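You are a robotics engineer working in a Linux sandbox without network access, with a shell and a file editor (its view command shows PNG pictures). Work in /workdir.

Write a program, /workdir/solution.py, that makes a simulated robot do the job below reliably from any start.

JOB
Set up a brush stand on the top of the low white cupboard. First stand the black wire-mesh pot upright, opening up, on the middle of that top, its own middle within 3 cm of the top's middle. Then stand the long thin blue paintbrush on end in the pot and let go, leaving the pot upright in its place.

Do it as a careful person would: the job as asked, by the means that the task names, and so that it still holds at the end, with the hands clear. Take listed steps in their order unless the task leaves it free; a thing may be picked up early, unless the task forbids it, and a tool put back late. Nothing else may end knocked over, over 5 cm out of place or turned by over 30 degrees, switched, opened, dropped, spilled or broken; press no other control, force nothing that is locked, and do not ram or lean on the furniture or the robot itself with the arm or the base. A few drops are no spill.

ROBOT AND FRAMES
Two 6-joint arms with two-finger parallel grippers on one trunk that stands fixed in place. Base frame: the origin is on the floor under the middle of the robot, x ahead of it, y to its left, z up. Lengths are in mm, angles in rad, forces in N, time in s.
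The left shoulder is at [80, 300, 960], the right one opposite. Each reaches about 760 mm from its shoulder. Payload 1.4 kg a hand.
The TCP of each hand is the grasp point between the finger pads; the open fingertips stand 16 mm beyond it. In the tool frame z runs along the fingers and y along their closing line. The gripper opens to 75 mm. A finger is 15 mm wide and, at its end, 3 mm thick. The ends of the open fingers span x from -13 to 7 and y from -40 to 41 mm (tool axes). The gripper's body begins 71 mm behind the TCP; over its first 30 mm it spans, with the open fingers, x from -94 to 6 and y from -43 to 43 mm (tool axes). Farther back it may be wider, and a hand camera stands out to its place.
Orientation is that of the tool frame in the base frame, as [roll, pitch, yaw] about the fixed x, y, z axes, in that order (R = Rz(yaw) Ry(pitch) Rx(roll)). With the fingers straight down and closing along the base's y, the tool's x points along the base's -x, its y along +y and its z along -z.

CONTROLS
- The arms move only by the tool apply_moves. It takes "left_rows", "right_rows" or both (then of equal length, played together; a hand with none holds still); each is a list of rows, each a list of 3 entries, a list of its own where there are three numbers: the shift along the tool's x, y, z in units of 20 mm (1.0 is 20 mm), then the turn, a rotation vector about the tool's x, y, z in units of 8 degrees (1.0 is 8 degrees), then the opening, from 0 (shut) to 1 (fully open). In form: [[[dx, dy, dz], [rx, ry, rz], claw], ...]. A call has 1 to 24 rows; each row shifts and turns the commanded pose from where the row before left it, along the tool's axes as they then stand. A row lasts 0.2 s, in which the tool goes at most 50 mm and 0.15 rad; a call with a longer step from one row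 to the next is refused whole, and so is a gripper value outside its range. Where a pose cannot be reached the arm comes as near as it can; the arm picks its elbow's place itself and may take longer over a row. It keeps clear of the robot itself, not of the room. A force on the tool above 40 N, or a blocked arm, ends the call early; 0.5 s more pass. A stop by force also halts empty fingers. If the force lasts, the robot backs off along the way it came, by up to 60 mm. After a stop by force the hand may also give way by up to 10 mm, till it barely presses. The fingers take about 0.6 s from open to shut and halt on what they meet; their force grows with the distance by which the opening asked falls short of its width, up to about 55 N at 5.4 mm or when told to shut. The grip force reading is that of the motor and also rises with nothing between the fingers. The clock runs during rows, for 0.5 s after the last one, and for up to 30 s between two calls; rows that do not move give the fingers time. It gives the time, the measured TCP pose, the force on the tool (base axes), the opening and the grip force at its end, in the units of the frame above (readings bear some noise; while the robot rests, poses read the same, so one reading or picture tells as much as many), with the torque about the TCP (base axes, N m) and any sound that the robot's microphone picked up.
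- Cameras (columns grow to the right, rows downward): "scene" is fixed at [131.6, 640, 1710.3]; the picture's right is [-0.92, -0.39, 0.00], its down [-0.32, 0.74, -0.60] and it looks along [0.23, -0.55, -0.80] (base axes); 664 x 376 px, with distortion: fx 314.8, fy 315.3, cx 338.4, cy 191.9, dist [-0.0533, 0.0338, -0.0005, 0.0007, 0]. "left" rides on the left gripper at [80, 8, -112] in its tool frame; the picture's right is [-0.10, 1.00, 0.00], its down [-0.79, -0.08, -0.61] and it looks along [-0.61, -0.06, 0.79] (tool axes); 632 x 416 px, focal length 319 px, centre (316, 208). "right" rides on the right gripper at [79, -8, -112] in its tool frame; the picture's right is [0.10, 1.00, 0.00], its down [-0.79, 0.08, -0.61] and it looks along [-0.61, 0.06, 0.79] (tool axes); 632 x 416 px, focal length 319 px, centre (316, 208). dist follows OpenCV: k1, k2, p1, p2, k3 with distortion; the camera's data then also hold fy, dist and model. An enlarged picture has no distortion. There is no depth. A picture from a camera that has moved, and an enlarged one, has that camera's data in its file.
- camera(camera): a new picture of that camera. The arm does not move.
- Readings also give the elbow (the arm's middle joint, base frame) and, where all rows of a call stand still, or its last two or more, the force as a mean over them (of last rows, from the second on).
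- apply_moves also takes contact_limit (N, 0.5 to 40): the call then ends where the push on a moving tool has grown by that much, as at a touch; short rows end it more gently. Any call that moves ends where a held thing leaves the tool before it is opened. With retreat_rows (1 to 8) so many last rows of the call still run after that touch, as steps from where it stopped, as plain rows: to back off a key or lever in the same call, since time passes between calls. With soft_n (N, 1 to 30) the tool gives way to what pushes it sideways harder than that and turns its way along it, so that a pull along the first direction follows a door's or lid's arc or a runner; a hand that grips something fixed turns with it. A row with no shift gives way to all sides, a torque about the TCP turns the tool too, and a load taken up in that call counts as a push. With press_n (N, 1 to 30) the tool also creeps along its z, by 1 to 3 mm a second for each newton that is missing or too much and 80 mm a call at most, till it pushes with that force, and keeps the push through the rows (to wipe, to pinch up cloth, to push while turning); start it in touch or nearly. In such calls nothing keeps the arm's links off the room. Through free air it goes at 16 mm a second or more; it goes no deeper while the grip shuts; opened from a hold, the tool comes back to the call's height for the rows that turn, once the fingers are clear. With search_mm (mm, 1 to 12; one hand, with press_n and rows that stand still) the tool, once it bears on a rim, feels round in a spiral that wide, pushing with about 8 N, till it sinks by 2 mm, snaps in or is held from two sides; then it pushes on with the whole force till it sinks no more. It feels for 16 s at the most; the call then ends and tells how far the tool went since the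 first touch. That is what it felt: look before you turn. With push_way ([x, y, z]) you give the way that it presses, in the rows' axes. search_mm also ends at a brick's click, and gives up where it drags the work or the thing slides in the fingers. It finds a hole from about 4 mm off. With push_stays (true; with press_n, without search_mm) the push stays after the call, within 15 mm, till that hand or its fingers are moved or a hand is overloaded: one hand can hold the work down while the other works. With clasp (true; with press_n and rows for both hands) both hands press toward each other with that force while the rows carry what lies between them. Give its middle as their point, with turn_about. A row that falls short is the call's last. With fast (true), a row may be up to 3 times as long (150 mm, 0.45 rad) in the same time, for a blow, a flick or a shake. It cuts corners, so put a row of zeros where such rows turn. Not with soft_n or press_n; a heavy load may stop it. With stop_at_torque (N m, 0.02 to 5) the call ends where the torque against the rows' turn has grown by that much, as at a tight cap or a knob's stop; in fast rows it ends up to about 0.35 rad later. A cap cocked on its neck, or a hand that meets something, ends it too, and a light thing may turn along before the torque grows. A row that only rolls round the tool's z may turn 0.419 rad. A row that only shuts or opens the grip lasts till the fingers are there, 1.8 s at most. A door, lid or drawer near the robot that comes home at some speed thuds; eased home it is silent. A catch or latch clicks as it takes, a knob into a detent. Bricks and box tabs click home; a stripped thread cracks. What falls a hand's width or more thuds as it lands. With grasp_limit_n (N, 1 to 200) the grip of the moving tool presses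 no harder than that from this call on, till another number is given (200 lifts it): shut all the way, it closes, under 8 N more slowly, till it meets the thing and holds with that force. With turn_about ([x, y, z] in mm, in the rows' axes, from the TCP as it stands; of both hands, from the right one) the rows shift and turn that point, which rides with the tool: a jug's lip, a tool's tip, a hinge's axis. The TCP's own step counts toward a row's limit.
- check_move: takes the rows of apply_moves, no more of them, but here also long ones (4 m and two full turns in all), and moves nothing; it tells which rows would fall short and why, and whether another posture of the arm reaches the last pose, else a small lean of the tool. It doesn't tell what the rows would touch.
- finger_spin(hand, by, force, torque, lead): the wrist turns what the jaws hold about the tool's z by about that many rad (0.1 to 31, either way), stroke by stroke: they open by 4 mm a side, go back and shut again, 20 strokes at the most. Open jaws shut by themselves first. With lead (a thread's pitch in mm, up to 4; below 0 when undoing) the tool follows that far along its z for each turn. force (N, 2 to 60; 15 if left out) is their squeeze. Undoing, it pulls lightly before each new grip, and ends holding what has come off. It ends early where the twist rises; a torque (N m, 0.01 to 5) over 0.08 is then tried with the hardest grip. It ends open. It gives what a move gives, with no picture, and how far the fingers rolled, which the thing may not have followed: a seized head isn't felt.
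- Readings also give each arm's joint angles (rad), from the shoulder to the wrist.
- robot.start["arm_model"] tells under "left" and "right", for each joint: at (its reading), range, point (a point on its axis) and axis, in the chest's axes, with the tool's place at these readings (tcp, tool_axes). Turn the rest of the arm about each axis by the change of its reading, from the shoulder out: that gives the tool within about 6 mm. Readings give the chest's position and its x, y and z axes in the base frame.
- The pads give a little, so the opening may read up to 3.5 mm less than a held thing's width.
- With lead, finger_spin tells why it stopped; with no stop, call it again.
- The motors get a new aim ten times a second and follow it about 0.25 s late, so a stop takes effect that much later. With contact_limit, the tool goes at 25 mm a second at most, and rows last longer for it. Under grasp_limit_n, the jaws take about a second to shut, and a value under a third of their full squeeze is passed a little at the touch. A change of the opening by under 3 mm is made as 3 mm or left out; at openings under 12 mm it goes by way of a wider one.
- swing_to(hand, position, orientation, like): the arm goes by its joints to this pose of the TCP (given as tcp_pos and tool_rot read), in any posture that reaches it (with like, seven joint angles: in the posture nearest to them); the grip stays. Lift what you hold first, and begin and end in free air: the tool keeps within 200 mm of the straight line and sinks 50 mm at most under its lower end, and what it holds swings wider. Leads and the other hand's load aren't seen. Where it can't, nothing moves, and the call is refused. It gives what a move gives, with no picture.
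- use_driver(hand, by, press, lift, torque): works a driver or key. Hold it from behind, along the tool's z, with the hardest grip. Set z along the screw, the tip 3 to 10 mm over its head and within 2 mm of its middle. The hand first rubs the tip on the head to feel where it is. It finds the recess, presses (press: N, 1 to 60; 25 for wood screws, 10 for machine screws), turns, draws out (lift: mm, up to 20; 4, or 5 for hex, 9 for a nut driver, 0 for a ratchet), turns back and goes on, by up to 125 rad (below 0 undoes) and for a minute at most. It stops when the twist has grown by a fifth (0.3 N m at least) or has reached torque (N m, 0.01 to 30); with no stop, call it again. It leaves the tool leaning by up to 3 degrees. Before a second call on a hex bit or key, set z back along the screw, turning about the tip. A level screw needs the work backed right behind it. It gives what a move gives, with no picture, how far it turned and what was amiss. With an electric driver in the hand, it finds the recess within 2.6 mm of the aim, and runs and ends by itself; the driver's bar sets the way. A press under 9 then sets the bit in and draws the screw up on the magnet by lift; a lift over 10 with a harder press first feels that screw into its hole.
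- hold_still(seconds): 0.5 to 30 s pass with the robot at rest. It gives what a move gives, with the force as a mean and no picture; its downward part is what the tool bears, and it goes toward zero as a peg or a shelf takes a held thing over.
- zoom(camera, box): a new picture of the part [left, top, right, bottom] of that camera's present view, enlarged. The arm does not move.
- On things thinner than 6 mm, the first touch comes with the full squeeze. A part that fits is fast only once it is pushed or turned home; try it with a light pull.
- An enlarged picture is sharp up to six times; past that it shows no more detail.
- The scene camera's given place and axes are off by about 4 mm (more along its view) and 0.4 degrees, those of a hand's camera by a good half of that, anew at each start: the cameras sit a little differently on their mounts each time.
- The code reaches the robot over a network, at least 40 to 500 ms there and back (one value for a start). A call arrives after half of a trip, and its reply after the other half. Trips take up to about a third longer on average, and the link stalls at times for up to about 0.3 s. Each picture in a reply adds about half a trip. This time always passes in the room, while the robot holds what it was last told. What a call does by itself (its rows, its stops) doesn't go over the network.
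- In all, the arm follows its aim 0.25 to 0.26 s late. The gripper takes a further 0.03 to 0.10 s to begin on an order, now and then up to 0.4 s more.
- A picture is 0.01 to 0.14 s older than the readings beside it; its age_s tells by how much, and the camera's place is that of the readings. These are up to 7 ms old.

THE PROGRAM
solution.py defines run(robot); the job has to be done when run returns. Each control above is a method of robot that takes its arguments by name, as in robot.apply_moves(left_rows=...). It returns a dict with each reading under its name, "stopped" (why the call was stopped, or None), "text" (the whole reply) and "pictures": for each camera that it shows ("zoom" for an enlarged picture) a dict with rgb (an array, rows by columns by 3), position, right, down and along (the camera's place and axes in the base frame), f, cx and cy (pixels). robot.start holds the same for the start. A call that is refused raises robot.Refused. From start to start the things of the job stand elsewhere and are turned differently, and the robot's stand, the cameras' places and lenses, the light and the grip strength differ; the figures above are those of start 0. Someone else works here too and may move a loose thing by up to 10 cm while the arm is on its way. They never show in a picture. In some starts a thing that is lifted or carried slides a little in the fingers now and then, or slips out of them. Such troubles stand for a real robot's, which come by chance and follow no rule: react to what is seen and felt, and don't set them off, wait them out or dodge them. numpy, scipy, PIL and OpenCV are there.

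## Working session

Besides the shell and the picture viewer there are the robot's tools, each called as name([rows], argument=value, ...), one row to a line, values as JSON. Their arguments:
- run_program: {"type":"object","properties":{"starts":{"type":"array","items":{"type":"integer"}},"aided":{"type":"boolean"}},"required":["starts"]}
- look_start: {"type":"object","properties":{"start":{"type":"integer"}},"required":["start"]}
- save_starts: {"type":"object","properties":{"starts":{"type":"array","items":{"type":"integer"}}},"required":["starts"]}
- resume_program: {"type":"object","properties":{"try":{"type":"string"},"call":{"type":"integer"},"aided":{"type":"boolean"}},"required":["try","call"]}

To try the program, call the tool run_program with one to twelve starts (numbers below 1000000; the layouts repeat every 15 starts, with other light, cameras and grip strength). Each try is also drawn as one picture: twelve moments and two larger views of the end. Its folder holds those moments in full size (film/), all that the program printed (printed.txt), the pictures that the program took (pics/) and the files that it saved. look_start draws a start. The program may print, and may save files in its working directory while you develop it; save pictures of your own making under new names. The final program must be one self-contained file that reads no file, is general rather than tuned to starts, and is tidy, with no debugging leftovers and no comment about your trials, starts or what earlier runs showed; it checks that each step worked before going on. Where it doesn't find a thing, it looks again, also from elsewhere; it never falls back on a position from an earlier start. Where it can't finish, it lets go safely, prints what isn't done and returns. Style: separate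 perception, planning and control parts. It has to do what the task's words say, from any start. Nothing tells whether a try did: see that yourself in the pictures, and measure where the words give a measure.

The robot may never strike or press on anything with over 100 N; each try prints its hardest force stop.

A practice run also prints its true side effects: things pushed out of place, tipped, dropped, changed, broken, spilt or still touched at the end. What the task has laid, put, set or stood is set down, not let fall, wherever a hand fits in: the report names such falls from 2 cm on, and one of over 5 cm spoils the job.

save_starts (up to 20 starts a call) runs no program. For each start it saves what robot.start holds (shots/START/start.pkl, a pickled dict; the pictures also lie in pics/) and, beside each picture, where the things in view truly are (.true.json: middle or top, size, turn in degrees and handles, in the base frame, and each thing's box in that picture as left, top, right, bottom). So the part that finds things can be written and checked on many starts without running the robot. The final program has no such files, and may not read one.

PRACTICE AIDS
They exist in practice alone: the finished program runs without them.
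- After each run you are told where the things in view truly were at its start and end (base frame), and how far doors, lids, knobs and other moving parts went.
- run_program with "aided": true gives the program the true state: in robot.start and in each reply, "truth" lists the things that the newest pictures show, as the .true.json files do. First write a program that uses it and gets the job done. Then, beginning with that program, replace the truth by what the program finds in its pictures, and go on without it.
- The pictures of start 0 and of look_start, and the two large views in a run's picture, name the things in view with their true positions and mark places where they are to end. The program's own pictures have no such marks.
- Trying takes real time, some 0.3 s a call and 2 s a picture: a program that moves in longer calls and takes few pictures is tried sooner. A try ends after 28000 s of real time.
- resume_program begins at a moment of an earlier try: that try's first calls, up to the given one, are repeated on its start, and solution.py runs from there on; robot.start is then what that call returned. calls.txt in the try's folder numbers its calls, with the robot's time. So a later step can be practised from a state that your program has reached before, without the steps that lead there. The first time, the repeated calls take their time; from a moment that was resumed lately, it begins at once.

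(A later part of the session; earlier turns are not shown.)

View /tmp/m0.png

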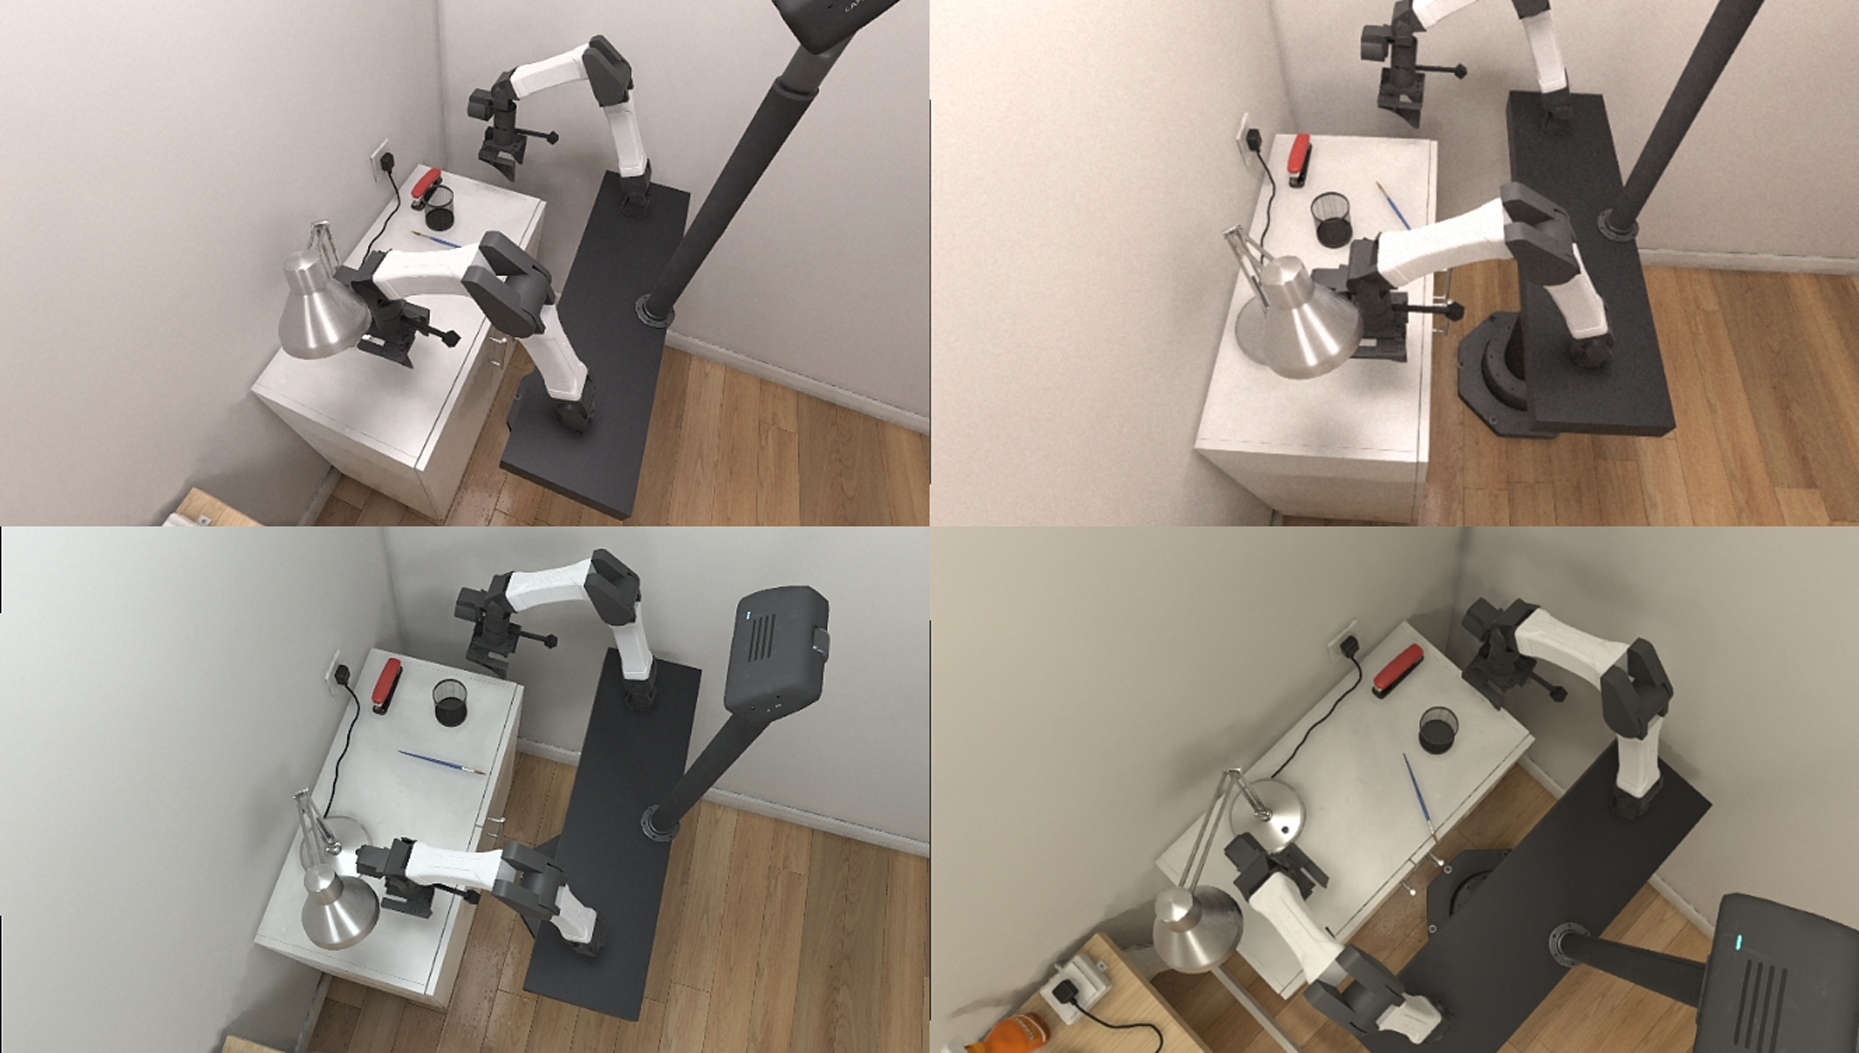

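View /tmp/m4.png

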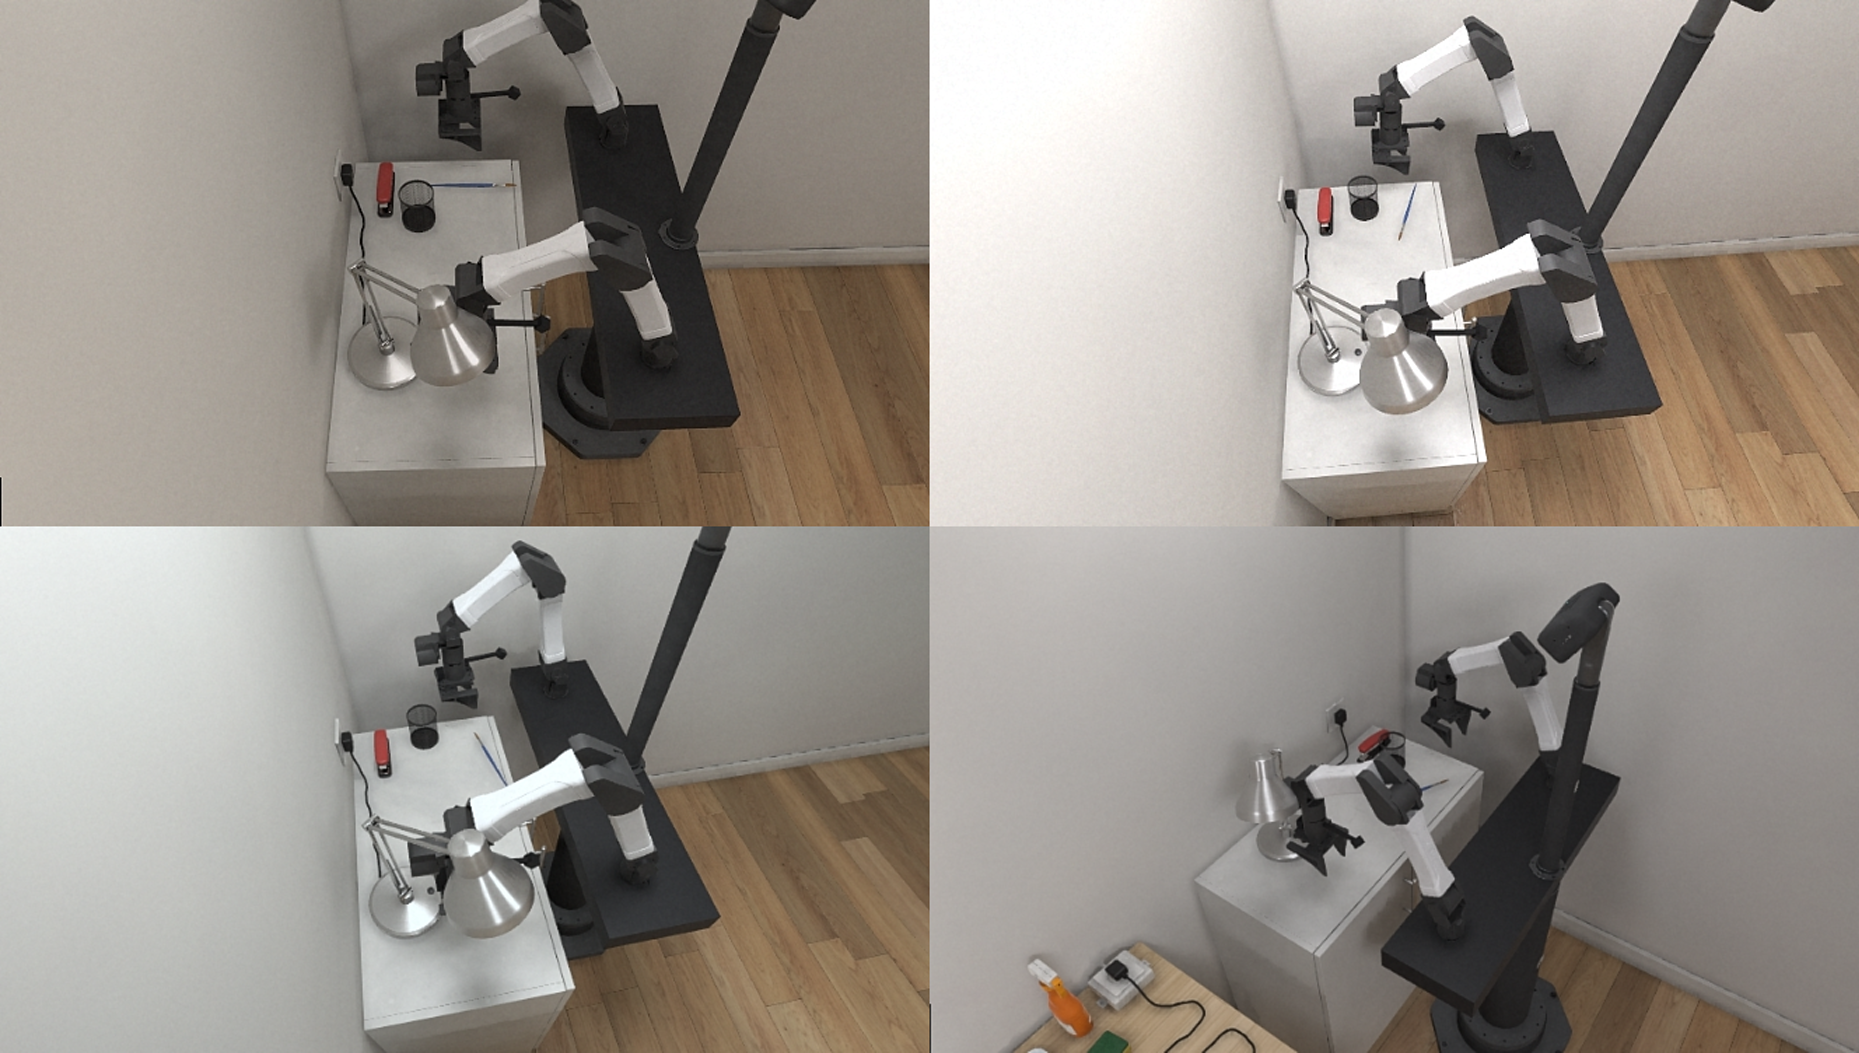

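View /tmp/m8.png

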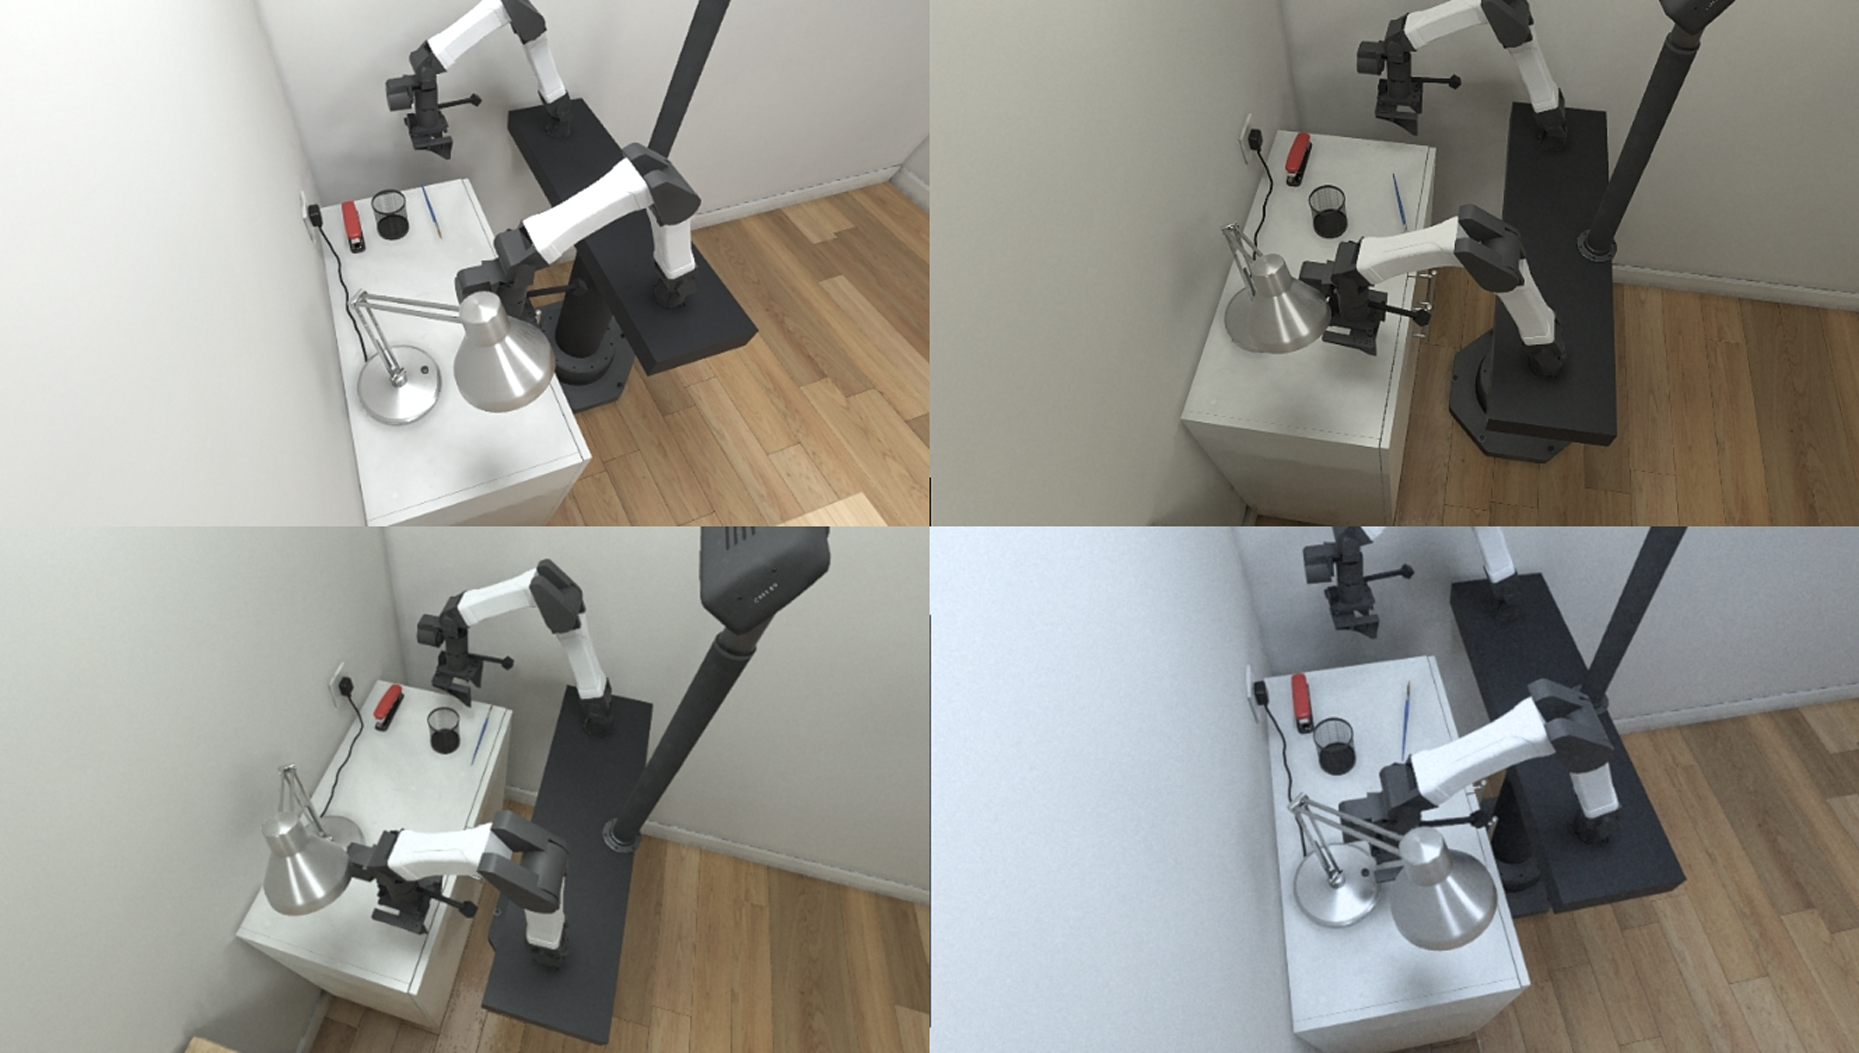

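View /tmp/m12.png

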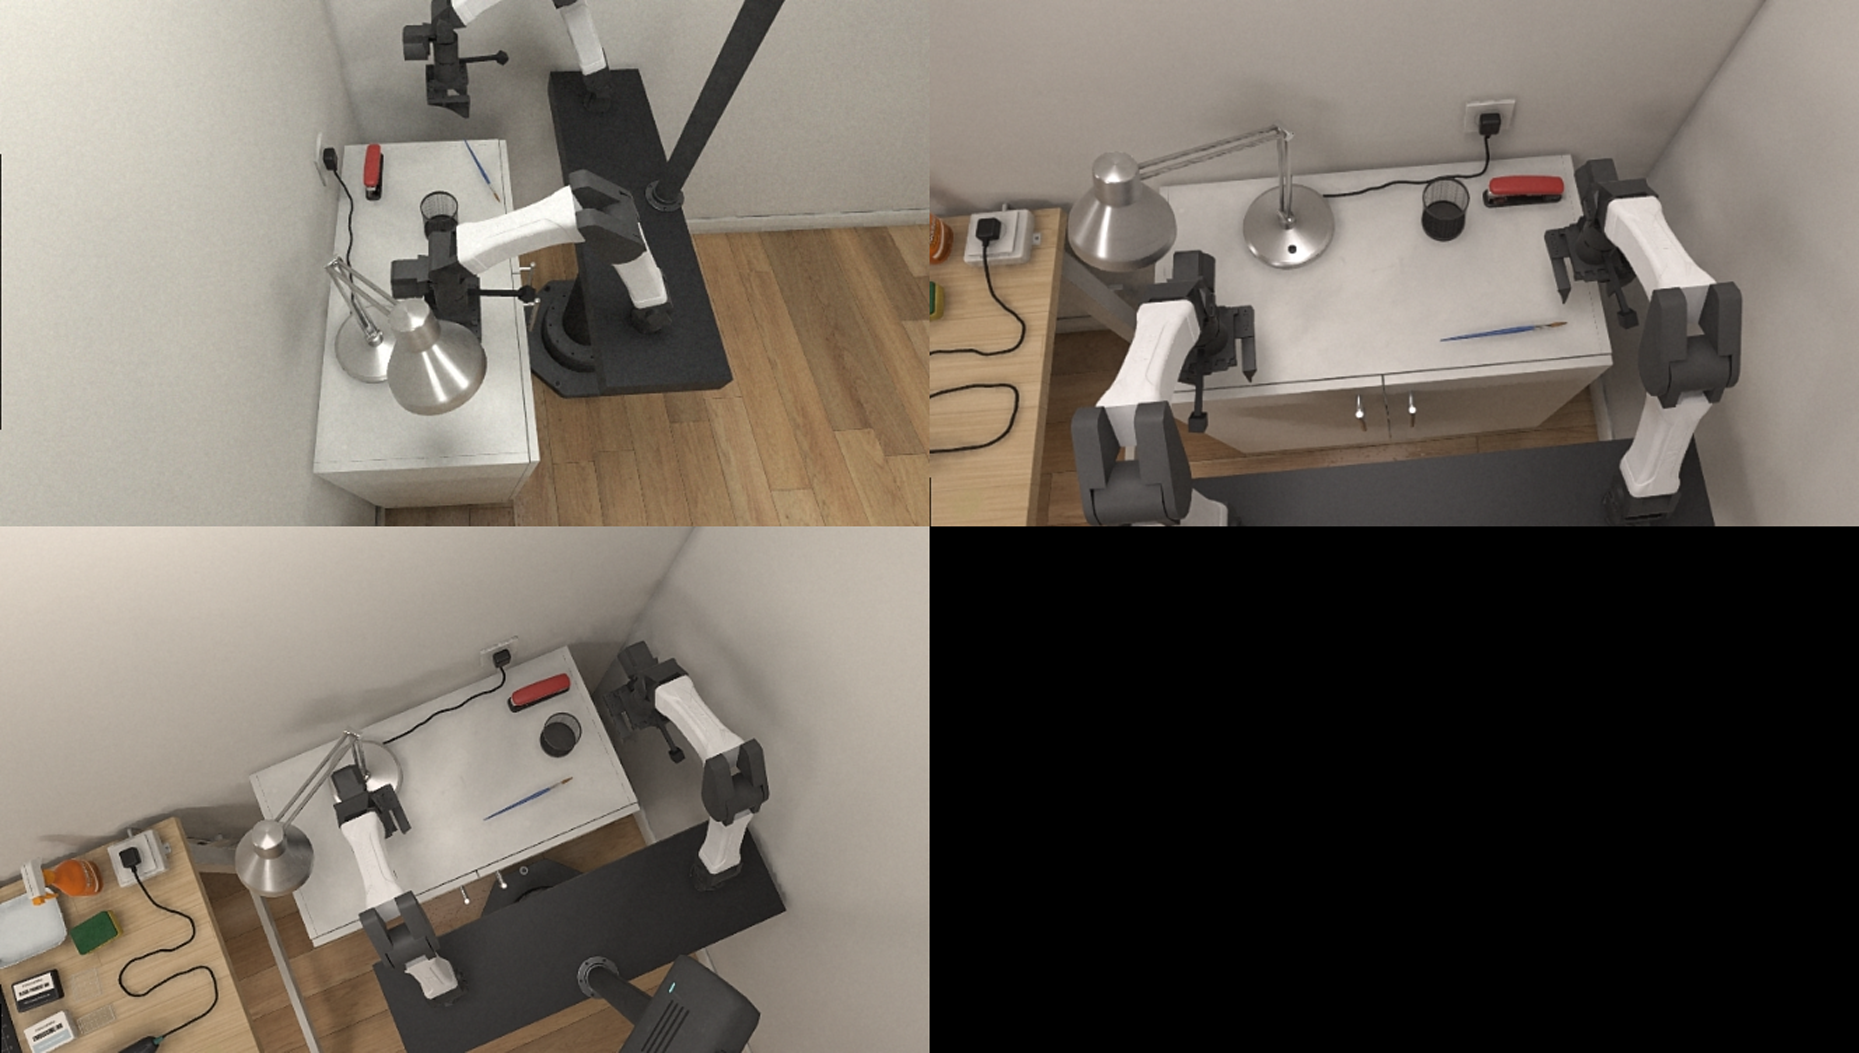

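```bash
mkdir -p /workdir/dev; cd /workdir; cat > dev/base.py <<'E'
import numpy as np, cv2, pickle
from scipy.spatial.transform import Rotation as Rot
from scipy.optimize import least_squares
def unit(v):
    v=np.asarray(v,float); return v/np.linalg.norm(v)
def rv(v): return Rot.from_rotvec(v).as_matrix()
def tool_R(az,tilt,roll=0.0):
    return rv([0,0,az])@rv([0,-tilt,0])@rv([0,0,roll])@np.diag([-1.,1,-1])
class Kin:
    def __init__(s,start,hand):
        m=start['arm_model'][hand]; c=np.array(start['chest position'])
        s.at=np.array(m['at']); s.rng=np.array(m['range']); s.pt=np.array(m['point'])+c; s.ax=np.array(m['axis'])
        s.tcp=np.array(m['tcp'])+c; s.R0=Rot.from_matrix(np.array(m['tool_axes']).T).as_matrix()
        s.idx=[i for i in range(7) if np.linalg.norm(s.ax[i])>0]
    def fk(s,q,full=False):
        R=np.eye(3); t=np.zeros(3); P=[];A=[]
        for i in s.idx:
            P.append(R@s.pt[i]+t);A.append(R@unit(s.ax[i]))
            Ri=rv(unit(s.ax[i])*(q[i]-s.at[i])); t=t+R@(s.pt[i]-Ri@s.pt[i]); R=R@Ri
        if full: return R@s.tcp+t,R@s.R0,np.array(P),np.array(A)
        return R@s.tcp+t,R@s.R0
    def ik(s,p,R,q0=None):
        q=np.array(s.at if q0 is None else q0,float)
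        for _ in range(100):
            p1,R1,P,A=s.fk(q,True)
            e=np.r_[p-p1,200*Rot.from_matrix(R@R1.T).as_rotvec()]
            if np.linalg.norm(e)<0.05: break
            J=np.vstack([np.cross(A,p1-P).T,200*A.T])
            d=np.linalg.solve(J.T@J+100*np.eye(6),J.T@e)
            d*=min(1,0.3/np.abs(d).max())
            q[s.idx]+=d; q=np.clip(q,s.rng[:,0],s.rng[:,1])
        return q,np.linalg.norm(e)
E
cat > /tmp/k.py <<'E'
import sys; sys.path.insert(0,'/workdir/dev')
from base import *
np.set_printoptions(precision=2,suppress=True,linewidth=150)
st=pickle.load(open('/workdir/shots/0/start.pkl','rb'))
K=Kin(st,'right')
for r in [300,350,400,450,500,550,600,650,680,700]:
  for z in [815,890,960]:
    out=[]
    for t in [0,10,20,30,40,50,60,70,80,90]:
        q,e=K.ik(np.array([60+r,-300,z]),tool_R(0,np.radians(t)))
        out.append(f'{q[3]:.2f}/{q[4]:5.2f}' if e<1 else '    --    ')
    print(r,z,' '.join(out))
E
python3 /tmp/k.py
```

```text
300 815 1.96/ 0.73 2.15/ 0.51 2.34/ 0.27 2.52/ 0.02 2.70/-0.26 2.87/-0.61 3.02/-1.09     --         --         --    
300 890 1.81/ 1.01 1.99/ 0.81 2.17/ 0.60 2.35/ 0.39 2.53/ 0.17 2.71/-0.08 2.88/-0.37 3.04/-0.77     --         --    
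300 960 1.59/ 1.28 1.77/ 1.08 1.95/ 0.89 2.13/ 0.69 2.30/ 0.49 2.48/ 0.28 2.66/ 0.05 2.83/-0.21 3.00/-0.53     --    
350 815 1.69/ 0.83 1.91/ 0.58 2.12/ 0.33 2.32/ 0.06 2.50/-0.24 2.67/-0.58 2.82/-0.99 2.91/-1.50     --         --    
350 890 1.54/ 1.09 1.76/ 0.86 1.97/ 0.63 2.17/ 0.38 2.36/ 0.13 2.54/-0.15 2.72/-0.47 2.87/-0.87 2.99/-1.40     --    
350 960 1.31/ 1.35 1.54/ 1.13 1.75/ 0.90 1.95/ 0.67 2.15/ 0.44 2.34/ 0.19 2.53/-0.08 2.71/-0.39 2.87/-0.77 3.00/-1.28
400 815 1.38/ 0.97 1.64/ 0.69 1.88/ 0.41 2.10/ 0.13 2.29/-0.18 2.47/-0.51 2.61/-0.89 2.71/-1.32     --         --    
400 890 1.21/ 1.22 1.49/ 0.95 1.73/ 0.68 1.95/ 0.42 2.16/ 0.14 2.36/-0.16 2.53/-0.49 2.68/-0.87 2.79/-1.31     --    
400 960 0.91/ 1.50 1.24/ 1.21 1.51/ 0.95 1.75/ 0.69 1.97/ 0.43 2.18/ 0.15 2.37/-0.14 2.55/-0.47 2.70/-0.85 2.81/-1.30
450 815 0.96/ 1.16 1.32/ 0.83 1.61/ 0.52 1.85/ 0.22 2.06/-0.09 2.25/-0.43 2.40/-0.78 2.50/-1.17     --         --    
450 890 0.69/ 1.45 1.14/ 1.08 1.45/ 0.77 1.71/ 0.48 1.94/ 0.19 2.15/-0.12 2.33/-0.45 2.48/-0.82 2.58/-1.22     --    
450 960     --     0.81/ 1.38 1.20/ 1.04 1.50/ 0.74 1.76/ 0.45 1.98/ 0.16 2.19/-0.15 2.37/-0.48 2.51/-0.85 2.61/-1.25
500 815     --     0.86/ 1.04 1.27/ 0.67 1.57/ 0.34 1.81/ 0.01 2.01/-0.32 2.17/-0.67 2.28/-1.03 2.34/-1.39     --    
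500 890     --     0.50/ 1.37 1.08/ 0.92 1.42/ 0.58 1.69/ 0.26 1.92/-0.06 2.11/-0.39 2.26/-0.74 2.37/-1.11 2.41/-1.48
500 960     --         --     0.73/ 1.23 1.19/ 0.85 1.50/ 0.52 1.76/ 0.20 1.98/-0.12 2.16/-0.45 2.31/-0.81 2.40/-1.18
550 815     --         --     0.77/ 0.90 1.22/ 0.49 1.52/ 0.14 1.75/-0.20 1.92/-0.55 2.05/-0.89 2.11/-1.23     --    
550 890     --         --         --     1.04/ 0.74 1.39/ 0.38 1.66/ 0.04 1.87/-0.30 2.03/-0.65 2.14/-1.00 2.19/-1.34
550 960     --         --         --     0.69/ 1.05 1.17/ 0.63 1.49/ 0.28 1.74/-0.06 1.93/-0.39 2.08/-0.74 2.18/-1.09
600 815     --         --         --     0.66/ 0.76 1.15/ 0.31 1.44/-0.06 1.65/-0.41 1.79/-0.74 1.86/-1.07 1.87/-1.37
600 890     --         --         --         --     0.99/ 0.55 1.34/ 0.17 1.59/-0.19 1.77/-0.53 1.89/-0.87 1.94/-1.19
600 960     --         --         --         --     0.64/ 0.86 1.15/ 0.41 1.45/ 0.04 1.67/-0.31 1.83/-0.65 1.93/-0.98
650 815     --         --         --         --     0.44/ 0.66 1.04/ 0.14 1.31/-0.24 1.48/-0.58 1.58/-0.90 1.59/-1.19
650 890     --         --         --         --         --     0.90/ 0.36 1.25/-0.04 1.46/-0.39 1.60/-0.73 1.67/-1.04
650 960     --         --         --         --         --     0.55/ 0.68 1.08/ 0.19 1.36/-0.18 1.55/-0.53 1.66/-0.86
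680 815     --         --         --         --         --     0.64/ 0.34 1.06/-0.11 1.27/-0.47 1.38/-0.79 1.40/-1.07
680 890     --         --         --         --         --         --     0.97/ 0.09 1.25/-0.29 1.41/-0.63 1.48/-0.94
680 960     --         --         --         --         --         --     0.75/ 0.34 1.13/-0.08 1.35/-0.44 1.47/-0.77
700 815     --         --         --         --         --         --     0.83/ 0.01 1.10/-0.38 1.23/-0.70 1.26/-0.99
700 890     --         --         --         --         --         --     0.72/ 0.22 1.07/-0.20 1.26/-0.55 1.34/-0.86
700 960     --         --         --         --         --         --         --     0.94/ 0.01 1.19/-0.37 1.33/-0.70
```

```bash
cd /workdir; cat dev/base.py > solution.py; cat >> solution.py <<'E'
np.set_printoptions(precision=2,suppress=True,linewidth=150)
LOG=[]
def pose(r,h): return np.array(r[h+'_tcp_pos']),Rot.from_euler('xyz',r[h+'_tool_rot']).as_matrix()
def rows_to(p0,R0,p1,R1,claw,step=30,astep=0.12):
    w=Rot.from_matrix(R0.T@R1).as_rotvec()
    n=int(max(1,np.ceil(np.linalg.norm(p1-p0)/step),np.ceil(np.linalg.norm(w)/astep)))
    rows=[];R=R0
    for i in range(n):
        rows.append([list(R.T@(p1-p0)/n/20),list(np.degrees(w/n)/8),claw]); R=R@rv(w/n)
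    return rows
def run(robot):
    st=robot.start
    def log(tag,r):
        LOG.append((tag,r)); 
        return r
    log('start',st)
    cmd={h:pose(st,h) for h in ('left','right')}
    def go(h,p,R,claw=1.0,**k):
        p=np.array(p,float)
        r=robot.apply_moves(**{h+'_rows':rows_to(*cmd[h],p,R,claw)},**k)
        cmd[h]=(p,R); a,B=pose(r,h)
        print(h,'t',r['time_s'],'cmd',p,'err',a-p,np.degrees(Rot.from_matrix(B@R.T).as_rotvec()),'F',r[h+'_ft_force'],r['stopped'],list(r.get('pictures',{})))
        return log('go',r)
    print([m for m in dir(robot) if not m.startswith('_')])
    T={t['name']:t for t in st['truth']}
    print(T.keys())
    r=go('left',[230,300,930],tool_R(0,0)); print(r['text'])
    r=log('scene',robot.camera(camera='scene')); print(r['text'])
    T.update({t['name']:t for t in r['truth']})
    def zoom(b,s):
        c=np.array([b[0]+b[2],b[1]+b[3]])/2
        r=robot.zoom(camera='scene',box=[int(c[0]-s),int(c[1]-s*.6),int(c[0]+s),int(c[1]+s*.6)])
        print({k:(v if k!='rgb' else v.shape) for k,v in r['pictures']['zoom'].items()})
        return log('zoom',r)
    zoom(T['pen pot']['box'],50); zoom(T['fine brush']['box'],60)
    pot=np.array(T['pen pot']['centre']); br=np.array(T['fine brush']['centre'])
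    a0=np.array([60,-300,0])
    go('right',[380,-300,990],tool_R(0,0))
    def look(): return log('right',robot.camera(camera='right'))
    az=np.arctan2(*(pot-a0)[1::-1]); u=np.array([np.cos(az),np.sin(az),0])
    for back,z,t in [(100,1000,10),(90,970,20),(60,960,35),(40,960,55),(0,950,55)]:
        p=pot-u*back; p[2]=z
        go('right',p,tool_R(az,np.radians(t))); look()
    zoom(T['pen pot']['box'],100)
    az=np.arctan2(*(br-a0)[1::-1]); u=np.array([np.cos(az),np.sin(az),0])
    for back,z,t,ro in [(40,1000,0,0),(20,960,0,0),(20,960,0,1.0),(20,960,0,-1.0)]:
        p=br-u*back; p[2]=z
        go('right',p,tool_R(az,np.radians(t),ro)); look()
    g=np.array(T['craft cupboard top']['top'])
    az=np.arctan2(*(g-a0)[1::-1]); u=np.array([np.cos(az),np.sin(az),0])
    for back,z,t in [(140,1000,20),(0,960,55),(0,1050,80)]:
        p=g-u*back; p[2]=z
        go('right',p,tool_R(az,np.radians(t))); look()
    log('scene',robot.camera(camera='scene'))
    log('left',robot.camera(camera='left'))
    pickle.dump(LOG,open('log.pkl','wb'))
E
```

```text
(no output)
```

run_program(starts=[13], aided=true)

```text
start 13: the program crashed; ended at 2 s after 2 calls; force stops 0; side effects: none; picture: runs/002_start13/film.png
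truly, at the start (base frame, mm): pen pot middle [591.0, -85.0, 849.0], turned -173.0 degrees; craft cupboard top top [515.0, 50.0, 800.0], turned -90.0 degrees; fine brush middle [369.0, -167.0, 805.0], turned -87.0 degrees; stapler arm middle [630.0, -241.0, 841.0], turned to -0.0 degrees (shut 0.0, open 9.0); stapler middle [630.0, -240.0, 816.0], turned -90.0 degrees; desk lamp middle [540.0, 279.0, 1028.0], turned -140.0 degrees; desk lamp switch middle [551.0, 194.0, 822.0], slid to -0.0 (shut 0.0, open 2.0); desk lamp plug middle [708.0, -170.0, 950.0], turned -90.0 degrees; desk lamp cord middle [680.0, -60.0, 821.0]; left craft cupboard door middle [304.0, 249.0, 441.0], turned to 0.0 degrees (shut 0.0, open 108.0)
truly, at the end (base frame, mm): pen pot middle [591.0, -85.0, 849.0], turned -173.0 degrees; craft cupboard top top [515.0, 50.0, 800.0], turned -90.0 degrees; fine brush middle [369.0, -167.0, 805.0], turned -87.0 degrees; stapler arm middle [630.0, -241.0, 841.0], turned to -0.0 degrees (shut 0.0, open 9.0); stapler middle [630.0, -240.0, 816.0], turned -90.0 degrees; desk lamp plug middle [708.0, -170.0, 950.0], turned -90.0 degrees; desk lamp middle [540.0, 279.0, 1028.0], turned -140.0 degrees; desk lamp switch middle [551.0, 194.0, 822.0], slid to -0.0 (shut 0.0, open 2.0); desk lamp cord middle [680.0, -60.0, 821.0]
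truly, parts that move: stapler arm turns from 0 (shut) to 9 (open) degrees: -0 at the start, -0 to -0 on the way, -0 at the end; desk lamp switch slides from 0 (shut) to 2 (open) mm: -0 at the start, -0 to -0 on the way, -0 at the end; left craft cupboard door turns from 0 (shut) to 108 (open) degrees: 0 at the start, 0 to 0 on the way, 0 at the end
['Refused', 'start']
dict_keys(['pen pot', 'craft cupboard top', 'fine brush', 'stapler arm', 'stapler', 'desk lamp', 'desk lamp switch', 'desk lamp plug', 'desk lamp cord', 'left craft cupboard door'])
left t 1.3 cmd [230. 300. 930.] err [ 2.  -0.5 -0.8] [-0.02 -0.23  0.09] F [2.3, -1.8, 1.7] None []
time_s: 1.3
left_tcp_pos: [232.0, 299.5, 929.2]
left_tool_rot: [3.142, 0.004, -3.14]
left_ft_force: [2.3, -1.8, 1.7]
left_torque: [0.03, -0.01, 0.03]
left_width: 75.0
left_finger_force: 0.1
left_joint angles: [0.002, -0.197, 0.0, 2.204, 1.131, 1.571, 0.003]
left_elbow: [28.0, 300.1, 1218.9]
right_tcp_pos: [397.8, -299.8, 884.2]
right_tool_rot: [-3.135, 0.003, -3.133]
right_ft_force: [0.2, -0.3, -1.2]
right_torque: [0.02, -0.01, -0.01]
right_width: 75.0
right_finger_force: 0.1
right_joint angles: [0.005, 0.468, 0.0, 1.628, 1.042, 1.578, -0.003]
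right_elbow: [198.8, -299.1, 1195.9]
left joints allow a turn about the tool's z of: [2.269, -2.269]
chest position: [0.1, -0.1, 960.1]
chest axes: [[1.0, 0.0, 0.0], [0.0, 1.0, 0.0], [0.0, 0.0, 1.0]]
taken
Traceback (most recent call last):
  File "solution.py", line 67, in run
    zoom(T['pen pot']['box'],50); zoom(T['fine brush']['box'],60)
         ~~~~~~~~~~~~^^^^^^^
KeyError: 'box'
```

```bash
cd /workdir; python3 - <<'E'
s=open('solution.py').read()
s=s.replace("""        c=np.array([b[0]+b[2],b[1]+b[3]])/2
""","""        cam=st['pictures']['scene']; d=np.array(b)-cam['position']
        c=np.array([d@cam['right'],d@cam['down']])/(d@cam['along'])*cam['f']+[cam['cx'],cam['cy']]
""").replace("['box']","['centre']")
s=s.replace("print(T.keys())","print(st['truth'])")
open('solution.py','w').write(s)
E
```

```text
(no output)
```

run_program(starts=[13], aided=true)

```text
start 13: the program ran to its end; ended at 31 s after 32 calls; force stops 0; side effects: none; picture: runs/003_start13/film.png
truly, at the start (base frame, mm): pen pot middle [591.0, -85.0, 849.0], turned -173.0 degrees; craft cupboard top top [515.0, 50.0, 800.0], turned -90.0 degrees; fine brush middle [369.0, -167.0, 805.0], turned -87.0 degrees; stapler arm middle [630.0, -241.0, 841.0], turned to -0.0 degrees (shut 0.0, open 9.0); stapler middle [630.0, -240.0, 816.0], turned -90.0 degrees; desk lamp middle [540.0, 279.0, 1028.0], turned -140.0 degrees; desk lamp switch middle [551.0, 194.0, 822.0], slid to -0.0 (shut 0.0, open 2.0); desk lamp plug middle [708.0, -170.0, 950.0], turned -90.0 degrees; desk lamp cord middle [680.0, -60.0, 821.0]; left craft cupboard door middle [304.0, 249.0, 441.0], turned to 0.0 degrees (shut 0.0, open 108.0)
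truly, at the end (base frame, mm): pen pot middle [591.0, -85.0, 849.0], turned -173.0 degrees; craft cupboard top top [515.0, 50.0, 800.0], turned -90.0 degrees; fine brush middle [369.0, -167.0, 805.0], turned -87.0 degrees; desk lamp plug middle [708.0, -170.0, 950.0], turned -90.0 degrees; desk lamp cord middle [680.0, -60.0, 821.0]; desk lamp middle [540.0, 279.0, 1028.0], turned -140.0 degrees; desk lamp switch middle [551.0, 194.0, 822.0], slid to -0.0 (shut 0.0, open 2.0); stapler arm middle [630.0, -241.0, 841.0], turned to -0.0 degrees (shut 0.0, open 9.0); stapler middle [630.0, -240.0, 816.0], turned -90.0 degrees
truly, parts that move: stapler arm turns from 0 (shut) to 9 (open) degrees: -0 at the start, -0 to -0 on the way, -0 at the end; desk lamp switch slides from 0 (shut) to 2 (open) mm: -0 at the start, -0 to -0 on the way, -0 at the end; left craft cupboard door turns from 0 (shut) to 108 (open) degrees: 0 at the start, 0 to 0 on the way, 0 at the end
right_width: 75.0
right_finger_force: 0.1
right_joint angles: [0.005, 0.468, 0.0, 1.628, 1.042, 1.578, -0.003]
right_elbow: [198.8, -299.1, 1195.9]
left joints allow a turn about the tool's z of: [2.269, -2.269]
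chest position: [0.1, -0.1, 960.1]
chest axes: [[1.0, 0.0, 0.0], [0.0, 1.0, 0.0], [0.0, 0.0, 1.0]]
taken
{'position': array([  52.7,   32.5, 1930.8]), 'right': array([-0.09, -1.  ,  0.  ]), 'down': array([-0.93,  0.08, -0.37]), 'along': array([ 0.37, -0.03, -0.93]), 'f': 2993.7, 'cx': 158.4, 'cy': 457.4, 'age_s': 0.129, 'rgb': (377, 664, 3)}
{'position': array([  52.7,   32.5, 1930.8]), 'right': array([-0.09, -1.  ,  0.  ]), 'down': array([-0.93,  0.08, -0.37]), 'along': array([ 0.37, -0.03, -0.93]), 'f': 2487.4, 'cx': -32.2, 'cy': -37.0, 'age_s': 0.1, 'rgb': (377, 664, 3)}
right t 3.5 cmd [ 380. -300.  990.] err [ 0.2  0.3 -5.2] [-0.27  0.97  0.32] F [-1.4, 0.0, -2.6] None []
right t 5.5 cmd [ 498.31 -122.53 1000.  ] err [-30.51 -52.27  -2.2 ] [-0.06  1.16 -6.77] F [4.8, 2.0, 1.7] None []
right t 6.9 cmd [ 507.58 -118.78  970.  ] err [-34.98 -53.12  -8.6 ] [-0.77  3.25 -6.72] F [7.9, 2.3, 2.6] None []
right t 8.4 cmd [ 535.39 -107.52  960.  ] err [-36.89 -56.98 -10.5 ] [-0.82  3.41 -6.62] F [0.0, 0.1, -1.1] None []
right t 9.9 cmd [ 553.92 -100.01  960.  ] err [-35.32 -58.39 -10.3 ] [-0.23  3.42 -6.72] F [6.0, 1.6, 1.2] None []
right t 11.3 cmd [591. -85. 950.] err [-36.8 -62.8  -6.1] [ 0.04  2.54 -6.6 ] F [-7.2, -1.8, -0.5] None []
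{'position': array([  52.7,   32.5, 1930.8]), 'right': array([-0.09, -1.  ,  0.  ]), 'down': array([-0.93,  0.08, -0.37]), 'along': array([ 0.37, -0.03, -0.93]), 'f': 1493.8, 'cx': 245.0, 'cy': 323.0, 'age_s': 0.1, 'rgb': (377, 664, 3)}
right t 14.5 cmd [ 332.26 -182.81 1000.  ] err [-40.56 -33.89   2.8 ] [-0.95  2.52 -6.46] F [1.2, 0.7, -1.1] None []
right t 15.8 cmd [ 350.63 -174.91  960.  ] err [-42.23 -35.29   6.6 ] [-0.67  1.77 -6.47] F [0.2, -0.8, 1.1] None []
right t 18.6 cmd [ 350.63 -174.91  960.  ] err [-39.63 -35.29   1.8 ] [-0.73  2.97 -7.24] F [3.1, 1.4, 0.6] None []
right t 22.9 cmd [ 350.63 -174.91  960.  ] err [-41.13 -32.89   2.  ] [-0.4   2.67 -6.04] F [1.9, 1.0, 1.0] None []
right t 26.1 cmd [ 404.03  -35.36 1000.  ] err [-26.83 -45.54  -0.4 ] [-0.81  2.71 -6.88] F [-1.4, -0.4, 0.5] None []
right t 28.2 cmd [515.  50. 960.] err [-19.7 -54.1  -0.9] [ 0.19  2.38 -6.35] F [-1.8, -1.3, 2.3] None []
right t 30.0 cmd [ 515.   50. 1050.] err [-13.7 -53.2 -13. ] [-0.46  3.28 -6.57] F [5.5, 2.7, 0.3] None []
```

```bash
cd /workdir; ls runs/003_start13 runs/003_start13/pics; cat runs/003_start13/calls.txt | cut -c1-200 | head -12; python3 - <<'E'
import pickle
L=pickle.load(open('runs/003_start13/log.pkl','rb'))
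for t,r in L[5:9]:
    print(t,[k for k in r if k not in('text',)]); print('\n'.join(l for l in r['text'].split('\n') if not l.startswith('left_')))
print(L[7][1]['truth'])
E
```

```text
runs/003_start13:
calls.txt
film
film.png
log.pkl
pics
printed.txt
solution.py

runs/003_start13/pics:
000_left.json
000_left.png
000_right.json
000_right.png
000_scene.json
000_scene.png
002_scene.json
002_scene.png
003_zoom.json
003_zoom.png
004_zoom.json
004_zoom.png
007_right.json
007_right.png
010_right.json
010_right.png
012_right.json
012_right.png
014_right.json
014_right.png
016_right.json
016_right.png
017_zoom.json
017_zoom.png
020_right.json
020_right.png
022_right.json
022_right.png
024_right.json
024_right.png
027_right.json
027_right.png
029_right.json
029_right.png
032_right.json
032_right.png
034_right.json
034_right.png
035_scene.json
035_scene.png
036_left.json
036_left.png
1 1.2 s apply_moves
2 1.5 s camera
3 1.7 s zoom
4 2.0 s zoom
5 3.5 s apply_moves
6 5.5 s apply_moves
7 5.7 s camera
8 6.9 s apply_moves
9 7.0 s camera
10 8.4 s apply_moves
11 8.6 s camera
12 9.9 s apply_moves
go ['stopped', 'time_s', 'left_tcp_pos', 'left_tool_rot', 'left_ft_force', 'left_torque', 'left_width', 'left_finger_force', 'left_joint angles', 'left_elbow', 'right_tcp_pos', 'right_tool_rot', 'right_ft_force', 'right_torque', 'right_width', 'right_finger_force', 'right_joint angles', 'right_elbow', "right joints allow a turn about the tool's z of", 'chest position', 'chest axes', 'truth', 'pictures']
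time_s: 3.5
right_tcp_pos: [380.2, -299.7, 984.8]
right_tool_rot: [-3.137, -0.017, -3.136]
right_ft_force: [-1.4, 0.0, -2.6]
right_torque: [-0.03, -0.01, 0.06]
right_width: 75.0
right_finger_force: 0.0
right_joint angles: [0.003, 0.375, 0.0, 1.361, 1.422, 1.576, -0.002]
right_elbow: [177.1, -300.0, 1206.1]
right joints allow a turn about the tool's z of: [2.094, -2.094]
chest position: [0.1, -0.1, 960.1]
chest axes: [[1.0, 0.0, 0.0], [0.0, 1.0, 0.0], [0.0, 0.0, 1.0]]
go ['stopped', 'time_s', 'left_tcp_pos', 'left_tool_rot', 'left_ft_force', 'left_torque', 'left_width', 'left_finger_force', 'left_joint angles', 'left_elbow', 'right_tcp_pos', 'right_tool_rot', 'right_ft_force', 'right_torque', 'right_width', 'right_finger_force', 'right_joint angles', 'right_elbow', 'right hand out of reach, approached as far as the arm can', "right joints allow a turn about the tool's z of", 'chest position', 'chest axes', 'truth', 'pictures']
time_s: 5.5
right_tcp_pos: [467.8, -174.8, 997.8]
right_tool_rot: [3.136, 0.155, -2.876]
right_ft_force: [4.8, 2.0, 1.7]
right_torque: [0.03, -0.03, -0.05]
right_width: 75.0
right_finger_force: 0.1
right_joint angles: [0.295, 0.723, 0.0, 0.747, 1.515, 1.571, 0.03]
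right_elbow: [246.0, -243.1, 1158.0]
right hand out of reach, approached as far as the arm can: row 6 (row 6: joint 4 at its end (1 is at the shoulder); short by 10.0 mm and 0.017 rad)
right joints allow a turn about the tool's z of: [2.094, -2.094]
chest position: [0.1, -0.1, 960.1]
chest axes: [[1.0, 0.0, 0.0], [0.0, 1.0, 0.0], [0.0, 0.0, 1.0]]
right ['stopped', 'taken', 'truth', 'pictures']
taken
go ['stopped', 'time_s', 'left_tcp_pos', 'left_tool_rot', 'left_ft_force', 'left_torque', 'left_width', 'left_finger_force', 'left_joint angles', 'left_elbow', 'right_tcp_pos', 'right_tool_rot', 'right_ft_force', 'right_torque', 'right_width', 'right_finger_force', 'right_joint angles', 'right_elbow', "right joints allow a turn about the tool's z of", 'chest position', 'chest axes', 'truth', 'pictures']
time_s: 6.9
right_tcp_pos: [472.6, -171.9, 961.4]
right_tool_rot: [3.136, 0.291, -2.876]
right_ft_force: [7.9, 2.3, 2.6]
right_torque: [-0.02, 0.1, 0.02]
right_width: 75.0
right_finger_force: 0.0
right_joint angles: [0.3, 0.529, 0.0, 1.218, 1.103, 1.576, 0.033]
right_elbow: [206.1, -254.9, 1188.0]
right joints allow a turn about the tool's z of: [2.094, -2.094]
chest position: [0.1, -0.1, 960.1]
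chest axes: [[1.0, 0.0, 0.0], [0.0, 1.0, 0.0], [0.0, 0.0, 1.0]]
[{'name': 'pen pot', 'centre': [591.0, -85.0, 849.0], 'size': [80.0, 80.0, 98.0], 'yaw': -173.0, 'tilt': 0, 'foot_top_z': [800.0, 898.0]}, {'name': 'craft cupboard top', 'top': [515.0, 50.0, 800.0], 'size': [790.0, 390.0], 'yaw': -90.0}, {'name': 'fine brush', 'centre': [369.0, -167.0, 805.0], 'size': [225.0, 9.0, 10.0], 'yaw': -87.0, 'tilt': 0, 'foot_top_z': [800.0, 810.0]}, {'name': 'stapler arm', 'centre': [630.0, -241.0, 841.0], 'handles': [[630.0, -200.0, 856.0]], 'moves': 'turns', 'axis': [-1.0, 0.0, 0.0], 'pivot': [630.0, -299.0, 824.0], 'now': -0.0, 'shut_open': [0.0, 9.0]}, {'name': 'desk lamp plug', 'centre': [708.0, -170.0, 950.0], 'size': [36.0, 40.0, 43.0], 'yaw': -90.0, 'tilt': 90, 'foot_top_z': [930.0, 970.0]}, {'name': 'stapler', 'centre': [630.0, -240.0, 816.0], 'size': [150.0, 38.0, 32.0], 'yaw': -90.0, 'tilt': 0, 'foot_top_z': [800.0, 832.0]}, {'name': 'desk lamp cord', 'centre': [680.0, -60.0, 821.0], 'corners': [[693.0, -177.0, 857.0], [662.0, 135.0, 809.0], [662.0, 135.0, 809.0], [690.0, -178.0, 828.0]], 'top_z': 920.0}, {'name': 'desk lamp', 'centre': [540.0, 279.0, 1028.0], 'size': [170.0, 374.0, 456.0], 'yaw': -140.0, 'tilt': 0, 'foot_top_z': [800.0, 1256.0]}, {'name': 'desk lamp switch', 'centre': [551.0, 194.0, 822.0], 'handles': [[551.0, 194.0, 825.0]], 'moves': 'slides', 'axis': [0.0, 0.0, -1.0], 'now': -0.0, 'shut_open': [0.0, 2.0]}]
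```

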